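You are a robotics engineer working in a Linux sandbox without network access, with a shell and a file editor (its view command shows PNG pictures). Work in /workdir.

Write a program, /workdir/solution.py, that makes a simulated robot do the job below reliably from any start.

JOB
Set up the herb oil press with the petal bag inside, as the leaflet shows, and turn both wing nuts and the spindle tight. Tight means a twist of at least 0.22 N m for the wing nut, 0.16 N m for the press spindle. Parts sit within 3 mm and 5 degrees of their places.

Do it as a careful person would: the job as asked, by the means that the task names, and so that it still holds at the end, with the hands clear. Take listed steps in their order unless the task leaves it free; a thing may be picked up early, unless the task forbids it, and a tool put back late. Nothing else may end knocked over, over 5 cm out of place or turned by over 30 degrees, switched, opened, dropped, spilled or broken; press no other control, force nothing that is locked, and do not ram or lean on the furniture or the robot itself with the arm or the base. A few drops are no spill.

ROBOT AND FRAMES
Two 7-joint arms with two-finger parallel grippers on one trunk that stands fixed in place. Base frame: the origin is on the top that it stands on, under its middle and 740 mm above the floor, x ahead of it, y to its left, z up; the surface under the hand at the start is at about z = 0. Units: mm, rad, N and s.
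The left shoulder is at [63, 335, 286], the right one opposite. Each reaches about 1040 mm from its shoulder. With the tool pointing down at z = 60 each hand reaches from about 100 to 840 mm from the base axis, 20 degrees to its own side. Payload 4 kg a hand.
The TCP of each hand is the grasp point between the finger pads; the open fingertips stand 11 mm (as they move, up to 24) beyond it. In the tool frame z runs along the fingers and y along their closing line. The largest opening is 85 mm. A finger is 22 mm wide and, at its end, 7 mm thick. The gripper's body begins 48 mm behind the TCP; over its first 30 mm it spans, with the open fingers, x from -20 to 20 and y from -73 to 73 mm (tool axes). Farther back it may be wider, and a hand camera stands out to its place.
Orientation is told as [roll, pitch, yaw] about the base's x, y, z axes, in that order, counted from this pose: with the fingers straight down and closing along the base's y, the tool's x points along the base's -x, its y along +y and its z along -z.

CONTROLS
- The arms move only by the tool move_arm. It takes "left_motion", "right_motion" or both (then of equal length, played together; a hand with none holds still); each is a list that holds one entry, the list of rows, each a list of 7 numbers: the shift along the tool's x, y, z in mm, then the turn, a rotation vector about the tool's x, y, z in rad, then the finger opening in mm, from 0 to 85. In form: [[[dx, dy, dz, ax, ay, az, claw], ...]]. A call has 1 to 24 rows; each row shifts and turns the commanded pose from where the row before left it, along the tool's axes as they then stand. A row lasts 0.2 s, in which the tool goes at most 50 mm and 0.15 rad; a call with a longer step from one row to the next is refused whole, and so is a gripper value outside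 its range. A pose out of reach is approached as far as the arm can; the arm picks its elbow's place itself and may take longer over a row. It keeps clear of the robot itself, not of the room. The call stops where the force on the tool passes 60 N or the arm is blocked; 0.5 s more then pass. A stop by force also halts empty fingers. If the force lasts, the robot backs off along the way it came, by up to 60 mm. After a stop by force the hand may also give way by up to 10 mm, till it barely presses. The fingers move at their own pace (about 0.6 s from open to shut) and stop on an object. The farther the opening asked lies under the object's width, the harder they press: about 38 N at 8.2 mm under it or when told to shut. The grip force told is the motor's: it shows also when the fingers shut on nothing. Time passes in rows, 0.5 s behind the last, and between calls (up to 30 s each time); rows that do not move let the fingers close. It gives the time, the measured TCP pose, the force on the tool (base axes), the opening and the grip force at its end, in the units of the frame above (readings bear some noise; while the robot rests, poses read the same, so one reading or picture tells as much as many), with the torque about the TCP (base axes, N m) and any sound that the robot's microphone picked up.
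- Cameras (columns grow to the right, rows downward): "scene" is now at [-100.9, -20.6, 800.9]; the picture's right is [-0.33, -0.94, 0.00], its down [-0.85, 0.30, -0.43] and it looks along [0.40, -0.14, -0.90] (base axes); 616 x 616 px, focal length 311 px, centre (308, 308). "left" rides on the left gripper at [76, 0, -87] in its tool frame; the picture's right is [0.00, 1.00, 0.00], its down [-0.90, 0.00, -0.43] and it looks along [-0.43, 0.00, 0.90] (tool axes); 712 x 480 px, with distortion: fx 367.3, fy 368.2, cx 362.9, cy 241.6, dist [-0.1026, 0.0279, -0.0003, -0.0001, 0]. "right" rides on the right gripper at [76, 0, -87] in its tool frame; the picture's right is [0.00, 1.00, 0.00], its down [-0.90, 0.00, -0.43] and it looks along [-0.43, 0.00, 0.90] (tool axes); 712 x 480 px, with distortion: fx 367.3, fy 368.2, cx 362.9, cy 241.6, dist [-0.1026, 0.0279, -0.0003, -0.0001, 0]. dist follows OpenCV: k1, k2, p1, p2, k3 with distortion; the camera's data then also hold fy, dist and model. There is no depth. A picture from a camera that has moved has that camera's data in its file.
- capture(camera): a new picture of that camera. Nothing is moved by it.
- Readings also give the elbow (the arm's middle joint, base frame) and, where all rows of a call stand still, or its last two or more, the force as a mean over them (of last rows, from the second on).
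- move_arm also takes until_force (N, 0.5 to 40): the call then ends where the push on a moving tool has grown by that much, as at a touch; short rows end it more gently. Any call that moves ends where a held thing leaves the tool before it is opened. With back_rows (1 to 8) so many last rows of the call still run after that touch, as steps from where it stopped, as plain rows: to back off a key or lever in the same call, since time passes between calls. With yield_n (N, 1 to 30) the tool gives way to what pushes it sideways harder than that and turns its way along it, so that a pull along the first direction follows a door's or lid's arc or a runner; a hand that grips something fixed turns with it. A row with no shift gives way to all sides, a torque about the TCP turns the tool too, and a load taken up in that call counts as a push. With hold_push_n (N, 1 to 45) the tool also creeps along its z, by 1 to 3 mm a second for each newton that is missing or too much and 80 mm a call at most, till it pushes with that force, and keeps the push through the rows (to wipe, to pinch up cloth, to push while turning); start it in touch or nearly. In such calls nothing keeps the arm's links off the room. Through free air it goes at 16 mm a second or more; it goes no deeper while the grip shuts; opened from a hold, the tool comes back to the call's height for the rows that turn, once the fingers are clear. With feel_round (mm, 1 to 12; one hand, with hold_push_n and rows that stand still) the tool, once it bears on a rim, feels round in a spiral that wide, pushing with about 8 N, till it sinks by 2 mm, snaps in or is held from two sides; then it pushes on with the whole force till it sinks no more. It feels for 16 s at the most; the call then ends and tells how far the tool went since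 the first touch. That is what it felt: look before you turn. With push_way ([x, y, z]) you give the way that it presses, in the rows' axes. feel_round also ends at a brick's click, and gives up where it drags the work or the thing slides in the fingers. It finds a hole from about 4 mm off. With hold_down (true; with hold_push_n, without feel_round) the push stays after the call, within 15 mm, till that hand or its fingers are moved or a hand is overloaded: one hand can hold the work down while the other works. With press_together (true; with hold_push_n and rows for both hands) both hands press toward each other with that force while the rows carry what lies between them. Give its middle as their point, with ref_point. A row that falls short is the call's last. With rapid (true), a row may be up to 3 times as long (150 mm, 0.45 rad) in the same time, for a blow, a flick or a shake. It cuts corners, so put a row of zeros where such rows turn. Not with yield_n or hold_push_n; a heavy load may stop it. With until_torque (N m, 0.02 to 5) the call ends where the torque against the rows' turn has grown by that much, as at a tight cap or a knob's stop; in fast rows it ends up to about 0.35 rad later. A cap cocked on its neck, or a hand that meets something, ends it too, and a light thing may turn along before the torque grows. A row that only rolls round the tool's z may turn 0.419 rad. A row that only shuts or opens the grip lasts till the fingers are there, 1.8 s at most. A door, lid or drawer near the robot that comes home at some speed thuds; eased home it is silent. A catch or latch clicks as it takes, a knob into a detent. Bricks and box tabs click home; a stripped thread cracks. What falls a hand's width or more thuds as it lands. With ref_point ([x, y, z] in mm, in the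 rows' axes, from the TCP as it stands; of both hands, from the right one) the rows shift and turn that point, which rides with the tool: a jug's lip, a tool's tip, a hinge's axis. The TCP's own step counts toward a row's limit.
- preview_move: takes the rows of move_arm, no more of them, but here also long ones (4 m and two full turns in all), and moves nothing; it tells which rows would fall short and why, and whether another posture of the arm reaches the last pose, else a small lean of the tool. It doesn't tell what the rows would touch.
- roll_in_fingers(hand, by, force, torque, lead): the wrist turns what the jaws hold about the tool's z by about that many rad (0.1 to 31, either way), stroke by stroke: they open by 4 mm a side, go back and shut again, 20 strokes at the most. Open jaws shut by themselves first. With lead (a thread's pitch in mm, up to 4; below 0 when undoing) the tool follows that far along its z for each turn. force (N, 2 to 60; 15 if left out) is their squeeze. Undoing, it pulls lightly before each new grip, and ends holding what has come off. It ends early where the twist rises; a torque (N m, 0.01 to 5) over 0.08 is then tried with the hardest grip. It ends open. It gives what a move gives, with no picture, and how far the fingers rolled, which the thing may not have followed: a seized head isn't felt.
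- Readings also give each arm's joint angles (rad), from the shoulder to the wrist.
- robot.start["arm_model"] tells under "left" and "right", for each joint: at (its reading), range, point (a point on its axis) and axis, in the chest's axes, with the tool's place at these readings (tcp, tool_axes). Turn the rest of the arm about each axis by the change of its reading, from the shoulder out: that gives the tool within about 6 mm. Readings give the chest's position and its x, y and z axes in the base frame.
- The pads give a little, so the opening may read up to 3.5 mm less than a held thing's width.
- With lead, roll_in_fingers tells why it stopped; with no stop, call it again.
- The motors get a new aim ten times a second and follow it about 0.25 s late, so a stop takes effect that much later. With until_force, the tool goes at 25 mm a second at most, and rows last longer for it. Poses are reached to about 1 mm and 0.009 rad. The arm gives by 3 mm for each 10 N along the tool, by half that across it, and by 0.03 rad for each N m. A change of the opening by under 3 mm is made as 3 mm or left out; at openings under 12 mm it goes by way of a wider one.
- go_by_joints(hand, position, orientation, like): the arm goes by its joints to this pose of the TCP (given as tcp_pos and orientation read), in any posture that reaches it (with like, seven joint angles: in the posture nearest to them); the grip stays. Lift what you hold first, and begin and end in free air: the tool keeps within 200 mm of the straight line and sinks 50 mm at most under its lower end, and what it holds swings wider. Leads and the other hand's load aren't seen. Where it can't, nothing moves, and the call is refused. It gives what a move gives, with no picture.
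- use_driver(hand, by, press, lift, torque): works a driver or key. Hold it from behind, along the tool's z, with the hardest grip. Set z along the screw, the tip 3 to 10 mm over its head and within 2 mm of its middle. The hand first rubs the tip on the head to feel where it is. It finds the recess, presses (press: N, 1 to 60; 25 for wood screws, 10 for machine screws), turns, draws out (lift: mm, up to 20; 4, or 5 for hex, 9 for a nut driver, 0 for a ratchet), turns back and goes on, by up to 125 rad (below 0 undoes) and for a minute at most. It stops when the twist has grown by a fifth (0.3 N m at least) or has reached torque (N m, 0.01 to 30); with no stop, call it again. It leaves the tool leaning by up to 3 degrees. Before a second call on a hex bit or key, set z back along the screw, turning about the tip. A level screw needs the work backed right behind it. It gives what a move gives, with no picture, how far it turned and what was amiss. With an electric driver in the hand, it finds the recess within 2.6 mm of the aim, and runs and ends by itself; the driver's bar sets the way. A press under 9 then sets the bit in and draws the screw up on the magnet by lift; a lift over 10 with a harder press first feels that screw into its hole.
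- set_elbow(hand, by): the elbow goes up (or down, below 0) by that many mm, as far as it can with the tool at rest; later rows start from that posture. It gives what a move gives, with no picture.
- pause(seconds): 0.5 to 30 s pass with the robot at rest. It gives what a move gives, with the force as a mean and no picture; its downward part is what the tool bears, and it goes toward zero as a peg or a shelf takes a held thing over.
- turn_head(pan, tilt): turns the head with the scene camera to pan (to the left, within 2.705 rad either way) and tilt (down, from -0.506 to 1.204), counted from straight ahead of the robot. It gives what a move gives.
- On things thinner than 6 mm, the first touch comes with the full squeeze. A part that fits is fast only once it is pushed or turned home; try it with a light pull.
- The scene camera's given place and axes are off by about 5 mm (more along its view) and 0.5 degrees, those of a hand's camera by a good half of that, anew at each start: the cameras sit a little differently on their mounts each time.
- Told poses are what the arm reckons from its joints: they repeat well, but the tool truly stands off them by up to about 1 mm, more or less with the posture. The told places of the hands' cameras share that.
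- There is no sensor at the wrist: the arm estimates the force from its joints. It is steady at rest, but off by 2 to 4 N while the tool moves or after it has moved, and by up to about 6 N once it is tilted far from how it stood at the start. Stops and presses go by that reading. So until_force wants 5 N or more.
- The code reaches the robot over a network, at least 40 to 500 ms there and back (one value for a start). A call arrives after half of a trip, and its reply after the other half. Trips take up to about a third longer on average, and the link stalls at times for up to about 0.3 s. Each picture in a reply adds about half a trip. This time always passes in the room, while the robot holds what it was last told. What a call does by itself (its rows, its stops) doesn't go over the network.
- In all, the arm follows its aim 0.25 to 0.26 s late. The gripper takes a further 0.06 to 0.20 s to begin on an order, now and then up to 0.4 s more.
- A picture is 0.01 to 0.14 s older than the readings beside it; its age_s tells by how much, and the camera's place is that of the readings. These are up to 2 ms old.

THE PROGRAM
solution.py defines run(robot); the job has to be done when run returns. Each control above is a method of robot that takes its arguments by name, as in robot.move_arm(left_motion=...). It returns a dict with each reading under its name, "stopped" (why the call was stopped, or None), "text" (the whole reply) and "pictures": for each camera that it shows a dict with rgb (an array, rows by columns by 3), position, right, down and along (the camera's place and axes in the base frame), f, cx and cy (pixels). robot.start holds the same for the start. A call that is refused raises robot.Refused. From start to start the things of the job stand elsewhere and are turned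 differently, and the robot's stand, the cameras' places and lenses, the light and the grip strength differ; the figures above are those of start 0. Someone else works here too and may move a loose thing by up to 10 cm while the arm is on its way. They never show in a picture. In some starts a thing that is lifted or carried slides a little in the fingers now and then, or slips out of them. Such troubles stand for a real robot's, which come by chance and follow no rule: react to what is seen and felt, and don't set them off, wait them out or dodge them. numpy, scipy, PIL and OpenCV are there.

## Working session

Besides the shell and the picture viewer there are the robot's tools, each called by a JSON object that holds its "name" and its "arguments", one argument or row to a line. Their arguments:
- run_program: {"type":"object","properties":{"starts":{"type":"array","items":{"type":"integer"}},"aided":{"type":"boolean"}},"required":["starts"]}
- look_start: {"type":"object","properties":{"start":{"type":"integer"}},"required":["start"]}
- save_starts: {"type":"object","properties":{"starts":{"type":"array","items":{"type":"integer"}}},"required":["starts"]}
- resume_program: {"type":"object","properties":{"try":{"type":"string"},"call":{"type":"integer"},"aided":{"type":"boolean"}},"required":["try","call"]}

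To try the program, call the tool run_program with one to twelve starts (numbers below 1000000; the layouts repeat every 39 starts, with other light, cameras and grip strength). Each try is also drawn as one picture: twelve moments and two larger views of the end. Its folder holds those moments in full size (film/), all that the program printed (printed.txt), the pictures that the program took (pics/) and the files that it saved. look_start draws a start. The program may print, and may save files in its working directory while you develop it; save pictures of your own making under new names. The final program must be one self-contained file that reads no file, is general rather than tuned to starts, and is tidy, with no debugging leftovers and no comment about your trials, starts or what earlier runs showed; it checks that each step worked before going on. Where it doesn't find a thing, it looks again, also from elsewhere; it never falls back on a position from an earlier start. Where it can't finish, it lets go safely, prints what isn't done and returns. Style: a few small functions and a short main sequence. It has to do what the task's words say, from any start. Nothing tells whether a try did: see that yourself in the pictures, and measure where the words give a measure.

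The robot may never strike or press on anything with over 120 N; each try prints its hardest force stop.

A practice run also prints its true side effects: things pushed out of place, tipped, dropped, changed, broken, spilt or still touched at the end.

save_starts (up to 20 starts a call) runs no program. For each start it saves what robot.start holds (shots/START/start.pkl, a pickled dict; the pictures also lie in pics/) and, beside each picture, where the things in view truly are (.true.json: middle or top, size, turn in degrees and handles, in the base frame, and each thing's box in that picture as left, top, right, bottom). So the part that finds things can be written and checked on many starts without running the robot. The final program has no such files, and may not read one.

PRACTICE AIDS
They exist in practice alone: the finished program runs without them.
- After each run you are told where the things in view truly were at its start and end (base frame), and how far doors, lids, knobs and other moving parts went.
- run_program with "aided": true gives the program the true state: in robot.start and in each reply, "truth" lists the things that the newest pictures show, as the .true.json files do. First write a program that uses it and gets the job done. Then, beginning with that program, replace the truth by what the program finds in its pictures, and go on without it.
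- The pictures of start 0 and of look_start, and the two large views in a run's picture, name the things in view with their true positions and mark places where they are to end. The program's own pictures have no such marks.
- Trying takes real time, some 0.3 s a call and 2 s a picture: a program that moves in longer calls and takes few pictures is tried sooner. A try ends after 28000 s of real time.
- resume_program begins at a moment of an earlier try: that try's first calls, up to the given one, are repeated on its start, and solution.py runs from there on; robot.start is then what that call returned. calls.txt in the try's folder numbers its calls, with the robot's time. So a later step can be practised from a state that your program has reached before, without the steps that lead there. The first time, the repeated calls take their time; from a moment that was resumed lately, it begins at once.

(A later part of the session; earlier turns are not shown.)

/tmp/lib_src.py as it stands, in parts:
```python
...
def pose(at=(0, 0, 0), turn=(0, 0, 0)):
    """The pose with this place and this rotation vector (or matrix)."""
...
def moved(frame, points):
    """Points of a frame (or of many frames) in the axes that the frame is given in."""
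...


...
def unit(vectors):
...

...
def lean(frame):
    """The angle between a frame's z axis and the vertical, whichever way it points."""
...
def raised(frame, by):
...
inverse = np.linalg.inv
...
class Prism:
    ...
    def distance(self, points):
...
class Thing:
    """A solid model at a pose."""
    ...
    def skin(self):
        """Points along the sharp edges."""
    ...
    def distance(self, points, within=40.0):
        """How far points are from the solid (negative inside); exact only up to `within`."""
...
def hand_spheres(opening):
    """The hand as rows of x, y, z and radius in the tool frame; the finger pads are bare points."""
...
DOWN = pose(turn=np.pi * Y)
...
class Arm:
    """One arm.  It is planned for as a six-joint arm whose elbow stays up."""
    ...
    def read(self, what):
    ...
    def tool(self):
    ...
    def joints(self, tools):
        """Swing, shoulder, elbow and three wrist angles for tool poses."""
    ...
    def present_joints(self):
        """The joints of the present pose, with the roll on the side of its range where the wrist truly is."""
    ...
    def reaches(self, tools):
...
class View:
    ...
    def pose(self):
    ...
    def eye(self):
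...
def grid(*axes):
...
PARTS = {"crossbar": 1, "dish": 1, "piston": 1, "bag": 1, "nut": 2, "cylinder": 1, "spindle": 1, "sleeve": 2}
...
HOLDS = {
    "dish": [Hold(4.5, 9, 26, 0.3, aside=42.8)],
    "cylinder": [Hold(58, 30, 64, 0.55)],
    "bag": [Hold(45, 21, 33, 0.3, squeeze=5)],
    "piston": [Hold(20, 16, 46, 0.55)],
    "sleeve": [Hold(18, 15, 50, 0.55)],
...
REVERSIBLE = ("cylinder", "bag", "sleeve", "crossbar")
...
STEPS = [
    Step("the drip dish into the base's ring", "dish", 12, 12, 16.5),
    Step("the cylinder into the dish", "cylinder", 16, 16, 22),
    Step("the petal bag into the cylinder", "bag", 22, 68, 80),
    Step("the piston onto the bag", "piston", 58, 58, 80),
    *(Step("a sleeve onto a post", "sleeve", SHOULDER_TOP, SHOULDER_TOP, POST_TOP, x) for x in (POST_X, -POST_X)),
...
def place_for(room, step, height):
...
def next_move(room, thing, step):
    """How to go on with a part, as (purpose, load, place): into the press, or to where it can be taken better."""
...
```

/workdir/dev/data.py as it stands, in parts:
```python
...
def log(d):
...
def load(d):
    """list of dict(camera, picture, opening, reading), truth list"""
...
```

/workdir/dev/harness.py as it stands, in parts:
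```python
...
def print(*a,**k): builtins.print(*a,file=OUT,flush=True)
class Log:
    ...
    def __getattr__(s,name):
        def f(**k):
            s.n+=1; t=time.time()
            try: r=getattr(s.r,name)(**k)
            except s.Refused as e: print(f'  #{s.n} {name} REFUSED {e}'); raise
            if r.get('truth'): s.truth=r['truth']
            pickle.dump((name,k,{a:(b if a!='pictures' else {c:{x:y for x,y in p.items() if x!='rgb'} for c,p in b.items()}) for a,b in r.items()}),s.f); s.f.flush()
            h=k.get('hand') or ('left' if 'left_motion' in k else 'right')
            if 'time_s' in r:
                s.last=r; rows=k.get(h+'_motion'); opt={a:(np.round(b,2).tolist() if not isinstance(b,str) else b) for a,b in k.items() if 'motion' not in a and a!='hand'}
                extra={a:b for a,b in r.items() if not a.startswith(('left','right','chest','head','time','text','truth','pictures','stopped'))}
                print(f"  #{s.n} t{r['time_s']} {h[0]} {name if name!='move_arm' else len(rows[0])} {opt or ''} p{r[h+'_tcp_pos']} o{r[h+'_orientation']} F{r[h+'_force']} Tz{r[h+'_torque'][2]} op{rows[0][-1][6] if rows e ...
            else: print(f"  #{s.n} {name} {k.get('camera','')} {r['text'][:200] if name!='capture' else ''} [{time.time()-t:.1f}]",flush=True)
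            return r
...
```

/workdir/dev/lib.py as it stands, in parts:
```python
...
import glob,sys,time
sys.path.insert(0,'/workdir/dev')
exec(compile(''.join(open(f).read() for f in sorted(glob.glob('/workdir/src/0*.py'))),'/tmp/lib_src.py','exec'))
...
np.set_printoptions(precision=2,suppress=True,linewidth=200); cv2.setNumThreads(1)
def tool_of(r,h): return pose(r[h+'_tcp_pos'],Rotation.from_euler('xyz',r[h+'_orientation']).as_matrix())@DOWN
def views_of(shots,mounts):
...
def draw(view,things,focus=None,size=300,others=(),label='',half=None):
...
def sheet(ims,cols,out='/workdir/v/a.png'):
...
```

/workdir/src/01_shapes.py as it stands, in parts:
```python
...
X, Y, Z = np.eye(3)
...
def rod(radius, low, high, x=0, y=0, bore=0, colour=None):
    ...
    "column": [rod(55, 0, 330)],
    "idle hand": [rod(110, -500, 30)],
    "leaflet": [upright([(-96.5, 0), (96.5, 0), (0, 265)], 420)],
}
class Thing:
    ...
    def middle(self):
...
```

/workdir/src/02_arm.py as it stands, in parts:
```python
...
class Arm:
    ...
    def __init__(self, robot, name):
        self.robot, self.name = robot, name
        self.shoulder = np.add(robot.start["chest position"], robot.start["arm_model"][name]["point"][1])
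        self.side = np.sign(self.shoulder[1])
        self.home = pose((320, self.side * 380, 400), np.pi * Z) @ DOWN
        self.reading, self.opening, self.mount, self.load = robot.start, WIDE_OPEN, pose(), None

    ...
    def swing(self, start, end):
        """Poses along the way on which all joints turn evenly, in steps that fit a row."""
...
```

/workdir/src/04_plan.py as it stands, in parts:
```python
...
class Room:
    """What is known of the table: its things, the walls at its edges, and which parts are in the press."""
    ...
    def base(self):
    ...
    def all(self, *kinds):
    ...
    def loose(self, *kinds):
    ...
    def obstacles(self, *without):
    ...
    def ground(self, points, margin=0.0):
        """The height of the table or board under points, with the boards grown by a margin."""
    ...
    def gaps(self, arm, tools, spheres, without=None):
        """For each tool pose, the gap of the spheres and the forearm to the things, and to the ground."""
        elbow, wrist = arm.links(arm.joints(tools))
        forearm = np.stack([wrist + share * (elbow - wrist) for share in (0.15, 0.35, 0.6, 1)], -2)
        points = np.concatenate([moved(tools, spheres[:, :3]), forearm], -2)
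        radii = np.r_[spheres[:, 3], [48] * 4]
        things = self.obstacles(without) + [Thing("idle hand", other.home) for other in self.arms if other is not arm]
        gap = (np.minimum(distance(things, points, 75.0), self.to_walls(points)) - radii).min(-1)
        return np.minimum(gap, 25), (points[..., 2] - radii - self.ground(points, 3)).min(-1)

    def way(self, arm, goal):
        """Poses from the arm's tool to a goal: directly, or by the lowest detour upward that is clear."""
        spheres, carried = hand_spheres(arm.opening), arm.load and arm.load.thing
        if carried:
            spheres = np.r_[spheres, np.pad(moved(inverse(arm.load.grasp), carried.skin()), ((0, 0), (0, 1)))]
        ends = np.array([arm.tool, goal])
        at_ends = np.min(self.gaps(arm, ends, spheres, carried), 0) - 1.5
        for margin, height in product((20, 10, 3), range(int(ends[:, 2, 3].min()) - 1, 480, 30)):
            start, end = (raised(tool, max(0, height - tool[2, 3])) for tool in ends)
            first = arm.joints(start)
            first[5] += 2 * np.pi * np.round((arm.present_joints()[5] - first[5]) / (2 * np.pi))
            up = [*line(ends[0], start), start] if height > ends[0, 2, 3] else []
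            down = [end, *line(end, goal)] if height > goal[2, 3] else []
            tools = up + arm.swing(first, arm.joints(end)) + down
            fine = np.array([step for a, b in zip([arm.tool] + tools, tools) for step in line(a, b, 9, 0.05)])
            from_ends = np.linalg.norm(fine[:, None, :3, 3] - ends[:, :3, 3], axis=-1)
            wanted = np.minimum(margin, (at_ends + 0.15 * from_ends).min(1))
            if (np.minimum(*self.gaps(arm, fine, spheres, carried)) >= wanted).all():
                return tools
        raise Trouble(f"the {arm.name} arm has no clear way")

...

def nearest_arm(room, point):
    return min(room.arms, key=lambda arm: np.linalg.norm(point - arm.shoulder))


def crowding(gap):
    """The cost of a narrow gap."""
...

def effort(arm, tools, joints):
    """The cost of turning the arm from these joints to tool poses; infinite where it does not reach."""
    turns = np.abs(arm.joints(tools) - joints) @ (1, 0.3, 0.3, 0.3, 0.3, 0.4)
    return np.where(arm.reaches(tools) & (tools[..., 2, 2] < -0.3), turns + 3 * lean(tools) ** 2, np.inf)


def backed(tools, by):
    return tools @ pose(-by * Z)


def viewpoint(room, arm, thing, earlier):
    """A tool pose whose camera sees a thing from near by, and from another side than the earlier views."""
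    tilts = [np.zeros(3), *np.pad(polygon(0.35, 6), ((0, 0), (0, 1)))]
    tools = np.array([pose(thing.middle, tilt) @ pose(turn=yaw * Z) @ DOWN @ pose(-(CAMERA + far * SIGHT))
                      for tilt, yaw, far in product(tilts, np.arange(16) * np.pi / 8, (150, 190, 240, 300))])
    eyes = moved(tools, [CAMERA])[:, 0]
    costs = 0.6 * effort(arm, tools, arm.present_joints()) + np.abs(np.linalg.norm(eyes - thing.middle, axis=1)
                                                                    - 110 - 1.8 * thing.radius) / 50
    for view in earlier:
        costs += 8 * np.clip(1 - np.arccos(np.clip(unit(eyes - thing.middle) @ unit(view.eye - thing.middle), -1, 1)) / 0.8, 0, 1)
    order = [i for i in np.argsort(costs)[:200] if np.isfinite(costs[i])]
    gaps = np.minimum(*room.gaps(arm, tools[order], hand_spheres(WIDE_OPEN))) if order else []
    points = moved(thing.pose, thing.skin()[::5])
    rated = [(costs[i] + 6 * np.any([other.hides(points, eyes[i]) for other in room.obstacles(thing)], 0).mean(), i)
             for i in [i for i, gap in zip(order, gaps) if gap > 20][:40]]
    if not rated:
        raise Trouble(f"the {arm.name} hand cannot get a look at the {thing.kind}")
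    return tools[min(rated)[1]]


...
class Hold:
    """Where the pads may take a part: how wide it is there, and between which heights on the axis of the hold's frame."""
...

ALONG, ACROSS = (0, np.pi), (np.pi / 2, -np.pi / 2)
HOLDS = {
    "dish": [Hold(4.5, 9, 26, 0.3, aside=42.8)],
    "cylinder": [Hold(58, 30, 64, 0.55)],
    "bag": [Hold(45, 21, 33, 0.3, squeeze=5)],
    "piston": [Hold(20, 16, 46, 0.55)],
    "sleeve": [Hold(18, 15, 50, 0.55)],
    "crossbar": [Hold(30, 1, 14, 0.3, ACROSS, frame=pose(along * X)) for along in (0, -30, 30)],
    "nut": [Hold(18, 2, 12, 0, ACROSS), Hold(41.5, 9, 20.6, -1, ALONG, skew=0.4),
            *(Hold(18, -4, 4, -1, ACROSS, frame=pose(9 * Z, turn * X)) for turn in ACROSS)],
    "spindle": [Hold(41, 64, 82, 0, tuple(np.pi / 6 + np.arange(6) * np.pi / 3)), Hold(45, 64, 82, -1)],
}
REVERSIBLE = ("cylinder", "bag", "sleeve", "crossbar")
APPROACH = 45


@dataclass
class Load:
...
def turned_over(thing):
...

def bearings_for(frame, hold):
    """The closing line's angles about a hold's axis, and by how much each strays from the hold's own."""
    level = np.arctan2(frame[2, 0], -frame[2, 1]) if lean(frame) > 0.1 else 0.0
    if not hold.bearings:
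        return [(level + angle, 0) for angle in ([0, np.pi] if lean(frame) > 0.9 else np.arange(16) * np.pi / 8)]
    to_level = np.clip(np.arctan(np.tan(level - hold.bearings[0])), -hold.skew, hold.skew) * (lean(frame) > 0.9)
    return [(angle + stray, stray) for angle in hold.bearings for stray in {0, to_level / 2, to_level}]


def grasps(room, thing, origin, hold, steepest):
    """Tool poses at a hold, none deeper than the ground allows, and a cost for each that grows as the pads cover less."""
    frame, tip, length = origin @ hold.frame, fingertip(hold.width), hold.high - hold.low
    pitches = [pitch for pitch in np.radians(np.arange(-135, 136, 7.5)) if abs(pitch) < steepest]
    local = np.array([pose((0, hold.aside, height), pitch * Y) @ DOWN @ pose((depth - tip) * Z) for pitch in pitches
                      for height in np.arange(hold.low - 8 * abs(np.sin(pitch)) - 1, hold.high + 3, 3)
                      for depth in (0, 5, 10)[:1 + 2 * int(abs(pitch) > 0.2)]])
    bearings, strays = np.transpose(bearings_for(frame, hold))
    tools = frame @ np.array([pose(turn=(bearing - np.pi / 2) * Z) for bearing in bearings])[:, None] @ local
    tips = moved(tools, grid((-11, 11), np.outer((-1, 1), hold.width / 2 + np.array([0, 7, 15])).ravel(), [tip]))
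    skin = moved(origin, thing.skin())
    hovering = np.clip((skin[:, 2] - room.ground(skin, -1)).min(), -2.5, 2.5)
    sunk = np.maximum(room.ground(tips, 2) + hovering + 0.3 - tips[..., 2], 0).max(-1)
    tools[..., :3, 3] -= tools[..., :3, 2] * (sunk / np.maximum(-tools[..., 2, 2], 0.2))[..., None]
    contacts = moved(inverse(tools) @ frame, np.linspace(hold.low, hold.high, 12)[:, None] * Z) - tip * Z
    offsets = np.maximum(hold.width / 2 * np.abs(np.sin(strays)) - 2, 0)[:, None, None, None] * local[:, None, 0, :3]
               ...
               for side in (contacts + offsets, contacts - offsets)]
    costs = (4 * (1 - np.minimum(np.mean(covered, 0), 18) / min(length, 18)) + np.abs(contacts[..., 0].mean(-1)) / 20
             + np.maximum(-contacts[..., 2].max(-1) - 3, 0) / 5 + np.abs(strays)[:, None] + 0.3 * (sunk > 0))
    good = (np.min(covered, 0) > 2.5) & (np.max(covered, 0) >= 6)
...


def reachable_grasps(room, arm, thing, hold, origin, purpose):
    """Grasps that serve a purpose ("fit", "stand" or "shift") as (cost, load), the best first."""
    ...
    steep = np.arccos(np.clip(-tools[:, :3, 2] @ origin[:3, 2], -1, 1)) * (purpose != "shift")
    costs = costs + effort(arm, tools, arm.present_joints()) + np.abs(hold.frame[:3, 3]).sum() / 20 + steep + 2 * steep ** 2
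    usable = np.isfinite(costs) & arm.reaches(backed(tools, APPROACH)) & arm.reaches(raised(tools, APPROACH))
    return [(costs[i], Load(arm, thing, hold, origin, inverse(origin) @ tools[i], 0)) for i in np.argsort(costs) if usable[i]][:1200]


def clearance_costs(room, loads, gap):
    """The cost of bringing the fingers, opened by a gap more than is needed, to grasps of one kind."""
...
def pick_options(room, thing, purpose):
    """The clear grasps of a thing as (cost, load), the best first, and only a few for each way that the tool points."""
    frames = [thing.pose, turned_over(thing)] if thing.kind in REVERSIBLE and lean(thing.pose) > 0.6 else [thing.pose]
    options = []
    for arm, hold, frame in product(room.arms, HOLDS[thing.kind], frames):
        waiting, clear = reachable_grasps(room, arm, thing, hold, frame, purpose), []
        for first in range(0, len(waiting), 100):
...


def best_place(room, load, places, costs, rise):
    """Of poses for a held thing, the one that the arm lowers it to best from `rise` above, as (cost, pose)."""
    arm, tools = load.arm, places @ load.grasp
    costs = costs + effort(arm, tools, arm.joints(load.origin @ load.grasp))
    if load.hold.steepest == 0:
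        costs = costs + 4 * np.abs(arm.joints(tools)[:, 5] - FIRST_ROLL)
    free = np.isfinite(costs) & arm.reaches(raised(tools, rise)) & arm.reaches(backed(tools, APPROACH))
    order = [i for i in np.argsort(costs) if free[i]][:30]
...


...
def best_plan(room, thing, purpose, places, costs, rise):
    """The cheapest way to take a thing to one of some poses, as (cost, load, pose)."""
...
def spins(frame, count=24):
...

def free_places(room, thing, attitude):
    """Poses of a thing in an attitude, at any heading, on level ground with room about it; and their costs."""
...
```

```bash
cd /workdir && cat > dev/offline.py <<'E'
import sys,pickle,types; sys.path.insert(0,'/workdir/dev')
from lib import *
import lib
fits={**pickle.load(open('/tmp/fits0.pkl','rb')),**pickle.load(open('/tmp/fits1.pkl','rb'))}
def put(arm,tool):
    r=dict(arm.reading); r[arm.name+'_tcp_pos']=tool[:3,3]; r[arm.name+'_orientation']=Rotation.from_matrix((tool@inverse(DOWN))[:3,:3]).as_euler('xyz'); r[arm.name+'_joint angles']=[0]*6+[arm.side*arm.joints(tool)[5]]; arm.reading=r
def room_of(n,upto=0):
    d=[d for d in fits if d.endswith(f'start{n}')][0]
    L=log(d); robot=types.SimpleNamespace(start=L[0][2]); things=[Thing(*t) for t in fits[d][1]]; by=things[0].pose[1,3]
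    room=Room(things,things[0].pose[0,3]+400,by-590,by+590,[Arm(robot,h) for h in('left','right')])
    for t in room.loose(*PARTS):
        if t.kind in REVERSIBLE and t.pose[2,2]<0: t.pose=turned_over(t)
        if lean(t.pose)<.2 and t.pose[2,2]>0: t.pose=pose(t.middle,np.arctan2(t.pose[1,0],t.pose[0,0])*Z)@pose(-t.centre)
    for step in STEPS[:upto]:
        th=room.loose(step.kind)[0]; th.pose=place_for(room,step,step.seat); room.fitted.append(th)
    for a in room.arms: put(a,a.home)
    return room
E
cat > /tmp/t12.py <<'E'
from offline import *
room=room_of(18,7); th=room.loose('nut')[0]; arm=room.arms[1]
for roll in (0,10,18):
    R=pose(turn=np.pi/2*Y)@pose(turn=(np.pi/2+np.radians(roll))*Z); th.pose=pose((400,-480,8.7))@R; print('roll',roll,moved(th.pose,th.skin())[:,2].min())
    W=reachable_grasps(room,arm,th,HOLDS['nut'][1],th.pose,'stand'); print(len(W))
    L=[l for c,l in W[:200]]
    for gap in (16,8):
        ex=clearance_costs(room,L,gap); print(gap,np.isfinite(ex).sum(),ex.min())
    for (c,l),e in list(zip(W,ex))[:4]:
        T=l.origin@l.grasp; sp=hand_spheres(50); print(round(c,1),round(e,1),np.degrees(lean(T)).round(),T[:3,1],l.grasp[:3,3],room.gaps(arm,T,sp,th),(th.distance(moved(T,sp[:,:3]))-sp[:,3]).min().round(1))
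    c,l,p=best_plan(room,th,'stand',*free_places(room,th,np.eye(3)),30); print(c)
E
cd dev && python3 /tmp/t12.py 2>&1 | head -40 || true; cd /workdir; PYTHONPATH=dev python3 /tmp/t12.py
```

```text
Traceback (most recent call last):
  File "/tmp/t12.py", line 1, in <module>
    from offline import *
ModuleNotFoundError: No module named 'offline'Traceback (most recent call last):
  File "/tmp/t12.py", line 1, in <module>
    from offline import *
  File "/workdir/dev/offline.py", line 2, in <module>
    from lib import *
  File "/workdir/dev/lib.py", line 4, in <module>
    exec(compile(''.join(open(f).read() for f in sorted(glob.glob('/workdir/src/0*.py'))),'/tmp/lib_src.py','exec'))
    ~~~~^^^^^^^^^^^^^^^^^^^^^^^^^^^^^^^^^^^^^^^^^^^^^^^^^^^^^^^^^^^^^^^^^^^^^^^^^^^^^^^^^^^^^^^^^^^^^^^^^^^^^^^^^^^^
  File "/tmp/lib_src.py", line 12, in <module>
    import cv2
ModuleNotFoundError: No module named 'cv2'
```

```bash
cd /workdir; echo $PYTHONPATH; echo 'export PYTHONPATH=$PYTHONPATH:/workdir/dev OMP_NUM_THREADS=1' > env.sh; . ./env.sh; python3 /tmp/t12.py
```

```text
roll 0 -0.11294446058855101
177
16 42 0.0
8 33 1.0
4.6 inf 38.0 [-0. -1.  0.] [ 0.   13.7  24.16] (np.float64(-8.872456260270269), np.float64(-3.172968121161972)) -4.0
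4.6 inf 38.0 [-0. -1.  0.] [ 0.   13.7  24.16] (np.float64(-8.872456260270269), np.float64(-3.172968121161972)) -4.0
4.6 inf 38.0 [-0. -1.  0.] [ 0.   13.7  24.16] (np.float64(-8.872456260270269), np.float64(-3.172968121161972)) -4.0
4.7 inf 30.0 [-0. -1.  0.] [ 0.   14.95 24.7 ] (np.float64(22.67143600961583), np.float64(-1.6028019179227648)) -4.0
inf
roll 10 -0.10409600574516453
150
16 33 0.0
8 21 1.0
4.7 inf 38.0 [ 0. -1. -0.] [ 2.38 13.49 24.16] (np.float64(-8.872456260270269), np.float64(-3.172968121161979)) -4.0
4.9 inf 30.0 [ 0. -1. -0.] [ 2.6  14.73 21.7 ] (np.float64(25.0), np.float64(-3.436135251256104)) -4.0
5.0 inf 38.0 [ 0.   -1.   -0.09] [ 1.54 17.6  21.21] (np.float64(-5.9162634053138845), np.float64(-4.179400879346428)) -4.0
5.0 inf 38.0 [ 0. -1. -0.] [ 2.34 13.26 23.98] (np.float64(-8.69070904725254), np.float64(-3.409825700609865)) -4.0
inf
roll 18 -0.14465549061320182
106
16 13 0.0
8 6 1.0
5.4 inf 38.0 [-0. -1.  0.] [ 4.23 13.03 24.16] (np.float64(-8.872456260270269), np.float64(-3.1729681211619614)) -4.0
5.5 inf 38.0 [-0. -1.  0.] [ 4.23 13.03 21.16] (np.float64(-5.872456260270269), np.float64(-5.405093360860601)) -4.0
5.6 inf 30.0 [-0. -1.  0.] [ 4.62 14.22 21.7 ] (np.float64(25.0), np.float64(-3.4361352512560934)) -4.0
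5.6 inf 45.0 [-0. -1.  0.] [ 3.9  12.   23.97] (np.float64(-37.686064491187494), np.float64(-5.039660075343409)) -4.0
inf
```

```bash
cd /workdir; . ./env.sh; cat > /tmp/t12.py <<'E'
from offline import *
room=room_of(18,7); th=room.loose('nut')[0]; arm=room.arms[1]
for roll in (0,18):
    R=pose(turn=np.pi/2*Y)@pose(turn=(np.pi/2+np.radians(roll))*Z); th.pose=pose((450,-480,8.7))@R; print('roll',roll,moved(th.pose,th.skin())[:,2].min())
    O=pick_options(room,th,'stand'); P,C=free_places(room,th,np.eye(3)); print(len(O),P[::24,:3,3],C[::24])
    for c,l in O[:10:2]:
        T=l.origin@l.grasp; cp,p=best_place(room,l,P,C,30); tools=P@l.grasp; cc=C+effort(arm,tools,arm.joints(T)); o=np.argsort(cc)[:3]
        print(l.arm.name,round(c,1),np.degrees(lean(T)).round(),'cam up' if T[2,0]>0 else 'cam down',l.grasp[:3,3],round(cp,1),np.isfinite(cc).sum(),cc[o],room.gaps(arm,tools[o],hand_spheres(42),th))
E
python3 /tmp/t12.py
```

```text
roll 0 -0.11294446058855101
0 [[ 450.  -478.2    0. ]
 [ 475.  -478.2    0. ]
 [ 450.  -503.2    0. ]
 [ 475.  -503.2    0. ]
 [ 450.  -528.2    0. ]
 [ 475.  -528.2    0. ]
 [ 450.  -553.2    0. ]
 [ 475.  -553.2    0. ]] [1.37 1.43 1.49 1.53 1.64 1.68 1.79 1.83]
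roll 18 -0.14465549061320182
8 [[ 450.  -478.2    0. ]
 [ 475.  -478.2    0. ]
 [ 450.  -503.2    0. ]
 [ 475.  -503.2    0. ]
 [ 450.  -528.2    0. ]
 [ 475.  -528.2    0. ]
 [ 450.  -553.2    0. ]
 [ 475.  -553.2    0. ]] [1.37 1.43 1.49 1.53 1.64 1.68 1.79 1.83]
right 11.4 23.0 cam down [ 5.02 15.44 10.33] inf 44 [7.69 7.7  7.75] (array([-89.91, -69.73, -92.25]), array([-8.88, -8.88, -8.88]))
right 13.5 24.0 cam down [ 3.41 21.52 12.64] inf 44 [7.52 7.53 7.57] (array([-74.71, -76.72, -74.71]), array([-6.58, -6.58, -6.58]))
right 13.5 24.0 cam down [ 3.41 21.52 12.64] inf 44 [7.52 7.53 7.57] (array([-74.71, -76.72, -74.71]), array([-6.58, -6.58, -6.58]))
right 14.6 24.0 cam up [ 3.41 21.52 12.64] inf 75 [7.52 7.53 7.57] (array([-74.71, -76.72, -74.71]), array([-44.85, -44.85, -44.85]))
```

```bash
cd /workdir; . ./env.sh; python3 - <<'E'
s=open('src/04_plan.py').read()
a=s.index('def effort'); b=s.index('def backed')
s=s[:a]+'''BULK = np.array([sphere for sphere in hand_spheres(40) if sphere[3] > 15])


def effort(room, arm, tools, joints, without):
    """The cost of turning the arm from these joints to tool poses; infinite where it does not reach or its bulk has no room."""
    costs = np.abs(arm.joints(tools) - joints) @ (1, 0.3, 0.3, 0.3, 0.3, 0.4) + 3 * lean(tools) ** 2
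    costs[~arm.reaches(tools) | ~arm.reaches(backed(tools, APPROACH)) | (tools[:, 2, 2] > -0.3)] = np.inf
    near = np.isfinite(costs)
    if near.any():
        costs[near] += crowding(np.min(room.gaps(arm, np.array([tools[near], backed(tools[near], APPROACH)]), BULK, without), (0, 1)) / 2) / 2
    return costs


'''+s[b:]
s=s.replace("APPROACH = 45\n","").replace("def nearest_arm","APPROACH = 45\n\n\ndef nearest_arm")
s=s.replace("0.6 * effort(arm, tools, arm.present_joints()) + np.abs(np.linalg.norm(eyes - thing.middle, axis=1)\n                                                                    - 110 - 1.8 * thing.radius) / 50",
 "0.6 * effort(room, arm, tools, arm.present_joints(), None)\n    costs += np.abs(np.linalg.norm(eyes - thing.middle, axis=1) - 110 - 1.8 * thing.radius) / 50")
s=s.replace("effort(arm, tools, arm.present_joints())","effort(room, arm, tools, arm.present_joints(), thing)")
s=s.replace("np.isfinite(costs) & arm.reaches(backed(tools, APPROACH)) & arm.reaches(raised(tools, APPROACH))","np.isfinite(costs) & arm.reaches(raised(tools, APPROACH))")
s=s.replace("effort(arm, tools, arm.joints(load.origin @ load.grasp))","effort(room, arm, tools, arm.joints(load.origin @ load.grasp), load.thing)")
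s=s.replace(" & arm.reaches(raised(tools, rise)) & arm.reaches(backed(tools, APPROACH))"," & arm.reaches(raised(tools, rise))")
a=s.index('def free_places')
s=s[:a]+'''def handiness(room, thing, places):
    """The cost of taking a thing from these poses with the tool halfway between its axis and the vertical."""
    down = -unit(places[:, :3, 2] + Z)
    tools, costs = np.tile(pose(), (len(places), 1, 1)), []
    for arm, way in product(room.arms, (1, -1)):
        side = way * unit(np.cross(down, places[:, :3, 2] + 1e-3 * X))
        tools[:, :3] = np.stack([np.cross(side, down), side, down, moved(places, [thing.centre])[:, 0] - 10 * down], -1)
        costs.append(effort(room, arm, tools, arm.joints(arm.home), thing))
    return np.min(costs, 0)


def free_places(room, thing, attitude):
    """Poses of a thing in an attitude, at any heading, on level ground with room about it; and their costs."""
    spots = grid(np.arange(150, room.back - 150, 30), np.arange(room.right + 160, room.left - 160, 30), [0])
    spots[:, 2] = room.ground(spots, thing.radius + 8)
    space = distance(room.obstacles(thing), spots + 8 * Z, 150.0) - thing.radius
    costs = (np.linalg.norm(spots - thing.middle, axis=1) + np.linalg.norm(spots - room.base.middle, axis=1)) / 400
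    costs += 3 * np.clip(1 - space / 70, 0, 1) + handiness(room, thing, np.array([pose(spot) for spot in spots]))
    costs[(space < 20) | (spots[:, 2] != room.ground(spots, -thing.radius - 8))] = np.inf
    resting, chosen = pose(turn=attitude) @ pose(-thing.centre), []
    for i in np.argsort(costs):
        if len(chosen) < 10 and all(np.linalg.norm(spots[i] - spots[j]) > 50 for j in chosen):
            chosen.append(i)
    places = np.vstack([spins(pose(spots[i] - moved(resting, thing.corners)[:, 2].min() * Z)) @ resting for i in chosen])
    return places, np.repeat(costs[chosen], 24) + handiness(room, thing, places)
'''
open('src/04_plan.py','w').write(s)
E
cat > /tmp/t10.py <<'E'
from offline import *
import os
for n in [int(x) for x in sys.argv[1:]]:
    room=room_of(n); o=str(n); t0=time.time(); worst=0
    for step in STEPS:
        th=room.loose(step.kind)[0]; w=f' | {step.kind[:3]}{np.degrees(np.arccos(th.pose[2,2])):.0f}'; odd=False
        for i in range(3):
            for a in room.arms: put(a,a.home); a.load=None
            try:
                t1=time.time(); purpose,cost,ld,place=next_move(room,th,step); worst=max(worst,time.time()-t1); a=ld.arm; th.pose=ld.origin; tool=th.pose@ld.grasp
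                w+=f" {'' if purpose=='fit' else purpose[:2]}{a.name[0].upper()}{np.degrees(lean(tool)):.0f}>{np.degrees(lean(place@ld.grasp)):.0f}"+('n' if ld.opening<ld.hold.width+9 else '')+(f'({cost:.0f})' if cost>8 else '')
                odd|=purpose!='fit' and lean(th.pose)>.5 or cost>8 and purpose=='fit'; stage='v'
                v=viewpoint(room,a,th,[]); put(a,v); a.opening=ld.opening; stage='a'; room.way(a,backed(tool,45)); put(a,raised(tool,45)); a.load=ld; a.opening=ld.hold.width; stage='c'
                room.way(a,raised(place@ld.grasp,30+(step.mouth-step.rest)*(purpose=='fit')+28*(purpose=='stand' and th.kind=='spindle')))
            except Trouble as e: w+=f' !!{stage}:{e}'; purpose='fit'; odd=True
            if purpose=='fit': break
            th.pose=place
        th.pose=place_for(room,step,step.seat); room.fitted.append(th); o+=w*bool(odd)
    print(o.replace('0>0',''),f'{time.time()-t0:.0f}s {worst:.0f}',flush=True)
E
cat > /tmp/all10.sh <<'E'
. /workdir/env.sh; python3 /tmp/t10.py 0 1 2 3 4 5 6 > /tmp/o0 2>&1 & python3 /tmp/t10.py 9 12 14 16 18 19 21 27 > /tmp/o1 2>&1; wait; cat /tmp/o0 /tmp/o1
E
bash /tmp/all10.sh
```

```text
0 | nut90 stR38>52(20) !!c:the right arm has no clear way | spi78 stR19>60(20) R 33s 5
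1 | dis0 R !!c:the right arm has no clear way | bag68 stL8>60(19) !!c:the left arm has no clear way | sle90 stR38>52(18) !!c:the right arm has no clear way | nut90 stR45>45(18) R | spi80 stR28>53(11) R 30s 5
2 | nut89 stR44>45(21) R | spi66 stR43>23 R 30s 4
3 | dis0 R !!c:the right arm has no clear way | cyl0 R8>8 !!c:the right arm has no clear way | nut90 shR9>9(14) stL45>45(17) !!v:the left hand cannot get a look at the nut | nut0 stL15>15(12) !!a:the left arm has no clear way | spi69 stR39>30 R 43s 9
4 | sle89 !!c:the sleeve cannot be grasped | sle88 stL43>45(16) !!v:the left hand cannot get a look at the sleeve | nut92 stR47>45(16) R | spi73 stR36>38(8) R 26s 5
5 | nut103 shR13>13(11) shR13>13(8) shR13>13(8) | nut90 stR37>52(16) R | spi82 stR37>45(10) R 31s 5
6 | nut92 shR7>7(13) stR40>52(18) R | nut92 stR47>45(17) R | spi68 stR50>38(11) R 36s 5
9 | sle87 stL27>60(16) !!c:the left arm has no clear way | nut90 stR38>52(19) !!c:the right arm has no clear way | spi71 stL19>52(11) L 27s 6
12 | dis0 R !!c:the right arm has no clear way | nut0 stL8>8(10) !!c:the left arm has no clear way | nut69 stR39>30(12) R | spi79 !!c:the spindle cannot be grasped 40s 6
14 | nut92 stR32>60(22) !!c:the right arm has no clear way | nut88 stR28>60(20) !!c:the right arm has no clear way | spi72 stR38>60(12) R 32s 5
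16 | nut90 stR45>45(19) R 28s 5
18 | nut89 shR8>8(14) stR44>45(16) R | spi70 stR26>68(13) R 36s 5
19 | spi67 shR8>8(8) stR29>37 R 40s 6
21 | sle90 stR45>45(17) R8>8 | nut93 shR4>4(11) stR41>52(17) R | spi73 stR43>30 R 38s 4
27 | bag82 stL45>38(10) L | nut89 shR1>1(13) stR36>52(16) R | nut90 shR11>11(14) stL45>45(14) L | spi68 stR46>23 R 53s 7
```

```bash
cd /workdir; . ./env.sh; python3 - <<'E'
s=open('src/01_shapes.py').read()
s=s.replace('''    "idle hand": [rod(110, -500, 30)],
''','''    "idle arm": [rod(75, 250, 900, 35), rod(110, 550, 900, 260)],
''')
open('src/01_shapes.py','w').write(s)
s=open('src/02_arm.py').read()
s=s.replace("pose((320, self.side * 380, 400), np.pi * Z)","pose((*self.shoulder[:2] + 260 * X[:2], 580), np.pi * Z)")
open('src/02_arm.py','w').write(s)
s=open('src/04_plan.py').read()
s=s.replace('''[Thing("idle hand", other.home) for other in self.arms if other is not arm]''','''[other.idle for other in self.arms if other is not arm]''')
s=s.replace("480, 30)):","600, 30)):")
open('src/04_plan.py','w').write(s)
s=open('src/02_arm.py').read()
s=s.replace('''        self.reading, self.opening, self.mount''','''        self.idle = Thing("idle arm", pose(self.shoulder * (1, 1, 0)))
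        self.reading, self.opening, self.mount''')
open('src/02_arm.py','w').write(s)
E
cat > /tmp/t13.py <<'E'
from offline import *
ims=[]
for n,k,upto in ((4,'sleeve',4),(12,'spindle',9)):
    room=room_of(n,upto); th=room.loose(k)[0]; P=moved(th.pose,th.skin()); print(n,th.middle,th.pose[:3,2],sorted((o.distance(P,60.).min().round(),o.kind) for o in room.obstacles(th))[:3])
    d=[d for d in fits if d.endswith(f'start{n}')][0]; V=views_of(load(d)[0],fits[d][0]); ims+=[draw(v,[],th,360,half=110) for v in V[8:10]]
sheet(ims,4)
room=room_of(1); th=room.loose('dish')[0]; purpose,cost,ld,place=next_move(room,th,STEPS[0]); a=ld.arm; tool=th.pose@ld.grasp; put(a,raised(tool,45)); a.load=ld; a.opening=4
goal=raised(place@ld.grasp,35); print(a.name,a.joints(a.tool),a.joints(goal))
sp=hand_spheres(4); sp=np.r_[sp,np.pad(moved(inverse(ld.grasp),th.skin()),((0,0),(0,1)))]
for h in (200,300):
    T=np.array(a.swing(a.joints(raised(a.tool,h-a.tool[2,3])),a.joints(raised(goal,h-goal[2,3])))); print(room.gaps(a,T,sp,th)[0],T[::3,:3,3].round().tolist())
print(room.gaps(a,np.array([raised(goal,z) for z in range(0,200,10)]),sp,th)[0],room.gaps(a,np.array([raised(a.tool,z) for z in range(0,200,10)]),sp,th)[0])
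E
python3 /tmp/t13.py
```

```text
4 [ 452.11 -410.48    8.97] [-1.    0.04  0.02] [(np.float64(21.0), 'spindle'), (np.float64(28.0), 'leaflet'), (np.float64(54.0), 'holder')]
12 [ 319.67 -252.89   24.14] [0.55 0.81 0.2 ] [(np.float64(4.0), 'holder'), (np.float64(32.0), 'pegs'), (np.float64(60.0), 'bag')]
right [ 1.27  0.92  1.11 -0.    1.11 -0.3 ] [ 0.99  0.54  1.96 -0.    0.64 -0.58]
[11.73 25.   25.   25.   25.   25.  ] [[260.0, 216.0, 205.0], [287.0, 89.0, 207.0]]
[-21.07  12.36  25.    25.    25.    25.  ] [[261.0, 217.0, 308.0], [288.0, 89.0, 312.0]]
[15.95 15.95 17.04 21.   21.   21.   21.   21.   21.   21.   23.04 25.   25.   25.   25.   25.   25.   25.   25.   25.  ] [ 20.57  20.13  20.13  20.13  20.13  20.13  20.13  20.13  20.13  17.46  11.61   6.56  -0.62 -10.58 -20.51 -30.34 -39.38 -40.72 -40.72 -40.72]
```

View /workdir/v/a.png

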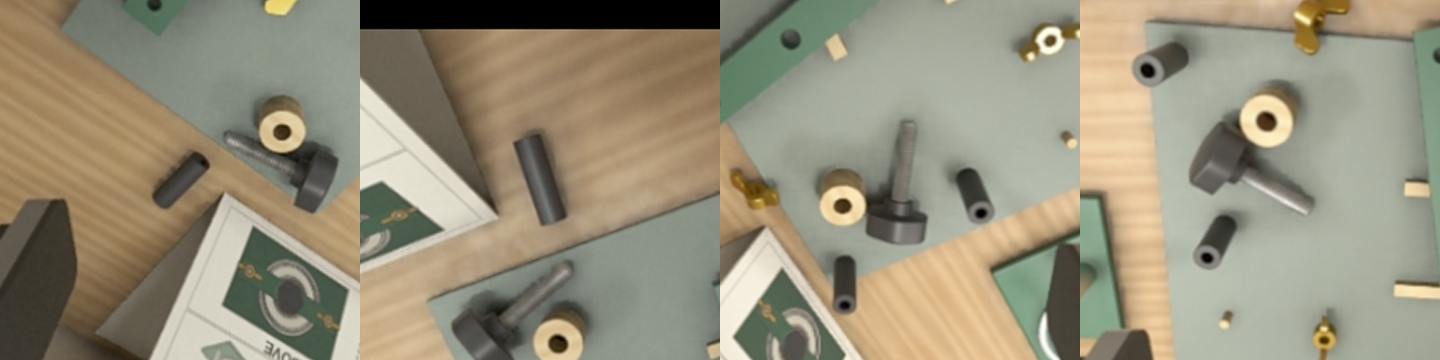

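```bash
cd /workdir; . ./env.sh; python3 - <<'E'
s=open('src/04_plan.py').read()
s=s.replace('''ALONG, ACROSS = (0, np.pi), (np.pi / 2, -np.pi / 2)
''','''ALONG, ACROSS = (0, np.pi), (np.pi / 2, -np.pi / 2)


def endwise(length, radius, squeeze=10):
    """Holds of a lying part by its two ends; they only serve to shift it."""
    return [Hold(length, -radius, radius, -1, ACROSS, squeeze=squeeze, frame=pose(length / 2 * Z, turn * X)) for turn in ACROSS]


''')
s=s.replace('''Hold(45, 21, 33, 0.3, squeeze=5)],''','''Hold(45, 21, 33, 0.3, squeeze=5), *endwise(35, 15, 5)],''')
s=s.replace('''[Hold(18, 15, 50, 0.55)],''','''[Hold(18, 15, 50, 0.55), *endwise(50, 7)],''')
s=s.replace('''skew=0.4),
            *(Hold(18, -4, 4, -1, ACROSS, frame=pose(9 * Z, turn * X)) for turn in ACROSS)],''','''skew=0.4), *endwise(18, 4)],''')
s=s.replace('''Hold(45, 64, 82, -1)],''','''Hold(45, 64, 82, -1), Hold(12, 30, 54, -1)],''')
s=s.replace('''        return [(level + angle, 0) for angle in ([0, np.pi] if lean(frame) > 0.9 else np.arange(16) * np.pi / 8)]''',
'''        lying = np.add.outer(ALONG, (0, -0.3, 0.3)).ravel()
        return [(level + angle, 0) for angle in (lying if lean(frame) > 0.9 else np.arange(16) * np.pi / 8)]''')
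s=s.replace('''    level = np.arctan2(frame[2, 0], -frame[2, 1]) if lean(frame) > 0.1 else 0.0
''','''    level = level_bearing(frame)
''')
s=s.replace('''def bearings_for(''','''def level_bearing(frame):
    """The angle about a leaning frame's z axis of the direction across it that is level."""
    return np.arctan2(frame[2, 0], -frame[2, 1]) if lean(frame) > 0.1 else 0.0


def bearings_for(''')
s=s.replace('''    frames = [thing.pose, turned_over(thing)] if thing.kind in REVERSIBLE and lean(thing.pose) > 0.6 else [thing.pose]
''','''    frames = [thing.pose, turned_over(thing)] if thing.kind in REVERSIBLE and lean(thing.pose) > 0.6 else [thing.pose]
    if thing.kind in ("bag", "sleeve"):
        frames = [frame @ pose(turn=level_bearing(frame) * Z) for frame in frames]
''')
s=s.replace('''+ 3 * lean(tools) ** 2
    costs[~arm''','''+ 3 * lean(tools) ** 2
    costs += np.maximum(-arm.side * tools[:, 1, 3] - 60, 0) / 40
    costs[~arm''')
s=s.replace("+ np.abs(hold.frame[:3, 3]).sum() / 20 +","+ np.abs(hold.frame[0, 3]) / 20 + 2 * (1 - hold.frame[2, 2]) +")
s=s.replace("+ np.abs(strays)[:, None] + 0.3 * (sunk > 0))","+ np.abs(strays)[:, None] + 0.3 * (sunk > 0) + 3 * np.abs(tools[..., 2, 1]))")
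open('src/04_plan.py','w').write(s)
E
bash /tmp/all10.sh
```

```text
0 | nut90 stR30>60(21) R | spi78 stR20>68(16) R 30s 5
1 | bag68 stL27>45(14) L | sle90 stL30>60(20) L | nut90 stR45>45(19) R | nut0 stL15>15(18) !!c:the left arm has no clear way | spi80 stR32>53(11) R 37s 5
2 | nut89 stR44>45(21) R | spi66 stR43>23 R 32s 6
3 | nut90 shR9>9(15) stR30>60(21) R | nut0 stL23>23(21) !!c:the left arm has no clear way | spi69 stR39>30 R 40s 8
4 | sle89 !!c:the sleeve cannot be grasped | sle88 stL43>45(29) !!v:the left hand cannot get a look at the sleeve | nut92 stR47>45(18) R | spi73 stR36>38(8) R 30s 6
5 | nut103 shR13>13(14) shR17>17(12) shR17>17(12) | nut90 stR37>52(17) R | spi82 stR37>45(10) R 31s 6
6 | nut92 shR7>7(15) stR47>45(18) R | nut92 stR47>45(19) R | spi68 stR50>38(14) R 38s 4
9 | sle87 stR42>45(17) R | nut0 L(10) | nut90 stR38>52(22) L | spi71 stR24>52(11) R 29s 6
12 | nut0 stL15>15(18) !!c:the left arm has no clear way | nut69 stR39>30(13) R | spi79 stR43>37(13) R 37s 9
14 | nut92 stR32>60(25) R | nut88 stR28>60(23) R | spi72 stR17>68(13) R 29s 5
16 | nut90 stR45>45(21) R 28s 5
18 | nut89 shR8>8(16) stR44>45(17) R | spi70 stR16>68(15) R 39s 6
19 | spi67 stR17>60n(15) R 34s 6
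21 | sle90 stR45>45(18) R8>8 | nut93 shR4>4(13) stR41>52(20) R | spi73 stR43>30 R 44s 5
27 | bag82 stL45>38(11) L | nut89 shR1>1(13) stR36>52(17) R | nut90 shR11>11(17) stR53>38(19) R | spi68 stR46>23 R 55s 8
```

```bash
cd /workdir; . ./env.sh; sed -i 's/"idle arm": \[rod(75, 250, 900, 35), rod(110, 550, 900, 260)\]/"idle arm": [rod(58, 250, 770), rod(85, 550, 950, 280)]/' src/01_shapes.py; cat > /tmp/t13.py <<'E'
from offline import *
def why(room,th,purpose):
    print(th.kind,th.middle,[(o.kind,o.middle.round()) for o in room.obstacles(th) if np.linalg.norm(o.middle-th.middle)<130])
    for arm in room.arms[1:]:
      for hold in HOLDS[th.kind]:
        fr=th.pose@pose(turn=level_bearing(th.pose)*Z*(th.kind=='sleeve')); st={"fit": hold.steepest + 0.01, "stand": 1.2 * hold.frame[2, 2], "shift": np.pi}[purpose]
        if st<.005: continue
        T,c=grasps(room,th,fr,hold,st); r=arm.reaches(T)&arm.reaches(backed(T,45))&arm.reaches(raised(T,45)); W=reachable_grasps(room,arm,th,hold,fr,purpose)
        print(' ',hold.width,len(T),r.sum(),len(W),end=' ')
        if W:
            ex=clearance_costs(room,[l for c,l in W],8); T=np.array([l.origin@l.grasp for c,l in W]); sp=hand_spheres(hold.width+8); g,ab=room.gaps(arm,T,sp,th); own=(th.distance(moved(T,sp[:,:3]))-sp[:,3]).min(1)
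            print(np.isfinite(ex).sum(),'gap',g.max().round(1),'above',ab.max().round(1),'own',own.max().round(1),min(c for c,l in W).round(1),end='')
        print()
    print([round(c,1) for c,l in pick_options(room,th,purpose)[:3]])
room=room_of(4,4); why(room,room.loose('sleeve')[0],'shift'); why(room,room.loose('sleeve')[1],'stand')
room=room_of(1,8); why(room,room.loose('nut')[0],'stand')
room=room_of(12,7); why(room,room.loose('nut')[0],'stand')
E
python3 /tmp/t13.py
```

```text
sleeve [ 452.11 -410.48    8.97] [('holder', array([ 359., -387.,   23.])), ('spindle', array([ 386., -369.,   27.]))]
  18 4014 392 84 84 gap 16.7 above 2.5 own -4.0 3.4
  50 642 358 138 138 gap 9.1 above 8.6 own -4.0 4.9
  50 810 135 16 16 gap 7.9 above 8.4 own -4.0 6.6
[np.float64(3.4), np.float64(3.4), np.float64(3.5)]
sleeve [ 288.35 -580.22    8.76] [('crossbar', array([ 274., -508.,   24.]))]
  18 1748 84 0 
[np.float64(19.7), np.float64(19.7), np.float64(19.9)]
nut [ 188.22 -277.38   20.74] [('pegs', array([ 256., -293.,   16.]))]
  18 156 23 15 15 gap 25.0 above 2.0 own -4.0 3.7
  41.5 468 85 2 2 gap 21.4 above 9.0 own -4.0 8.3
[np.float64(3.7), np.float64(3.9), np.float64(3.9)]
nut [ 191.02 -294.71   19.85] [('pegs', array([ 260., -312.,   16.]))]
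  18 156 22 14 14 gap 25.0 above 1.1 own -4.0 3.8
  41.5 468 88 0 
[np.float64(3.8), np.float64(3.8), np.float64(3.9)]
```

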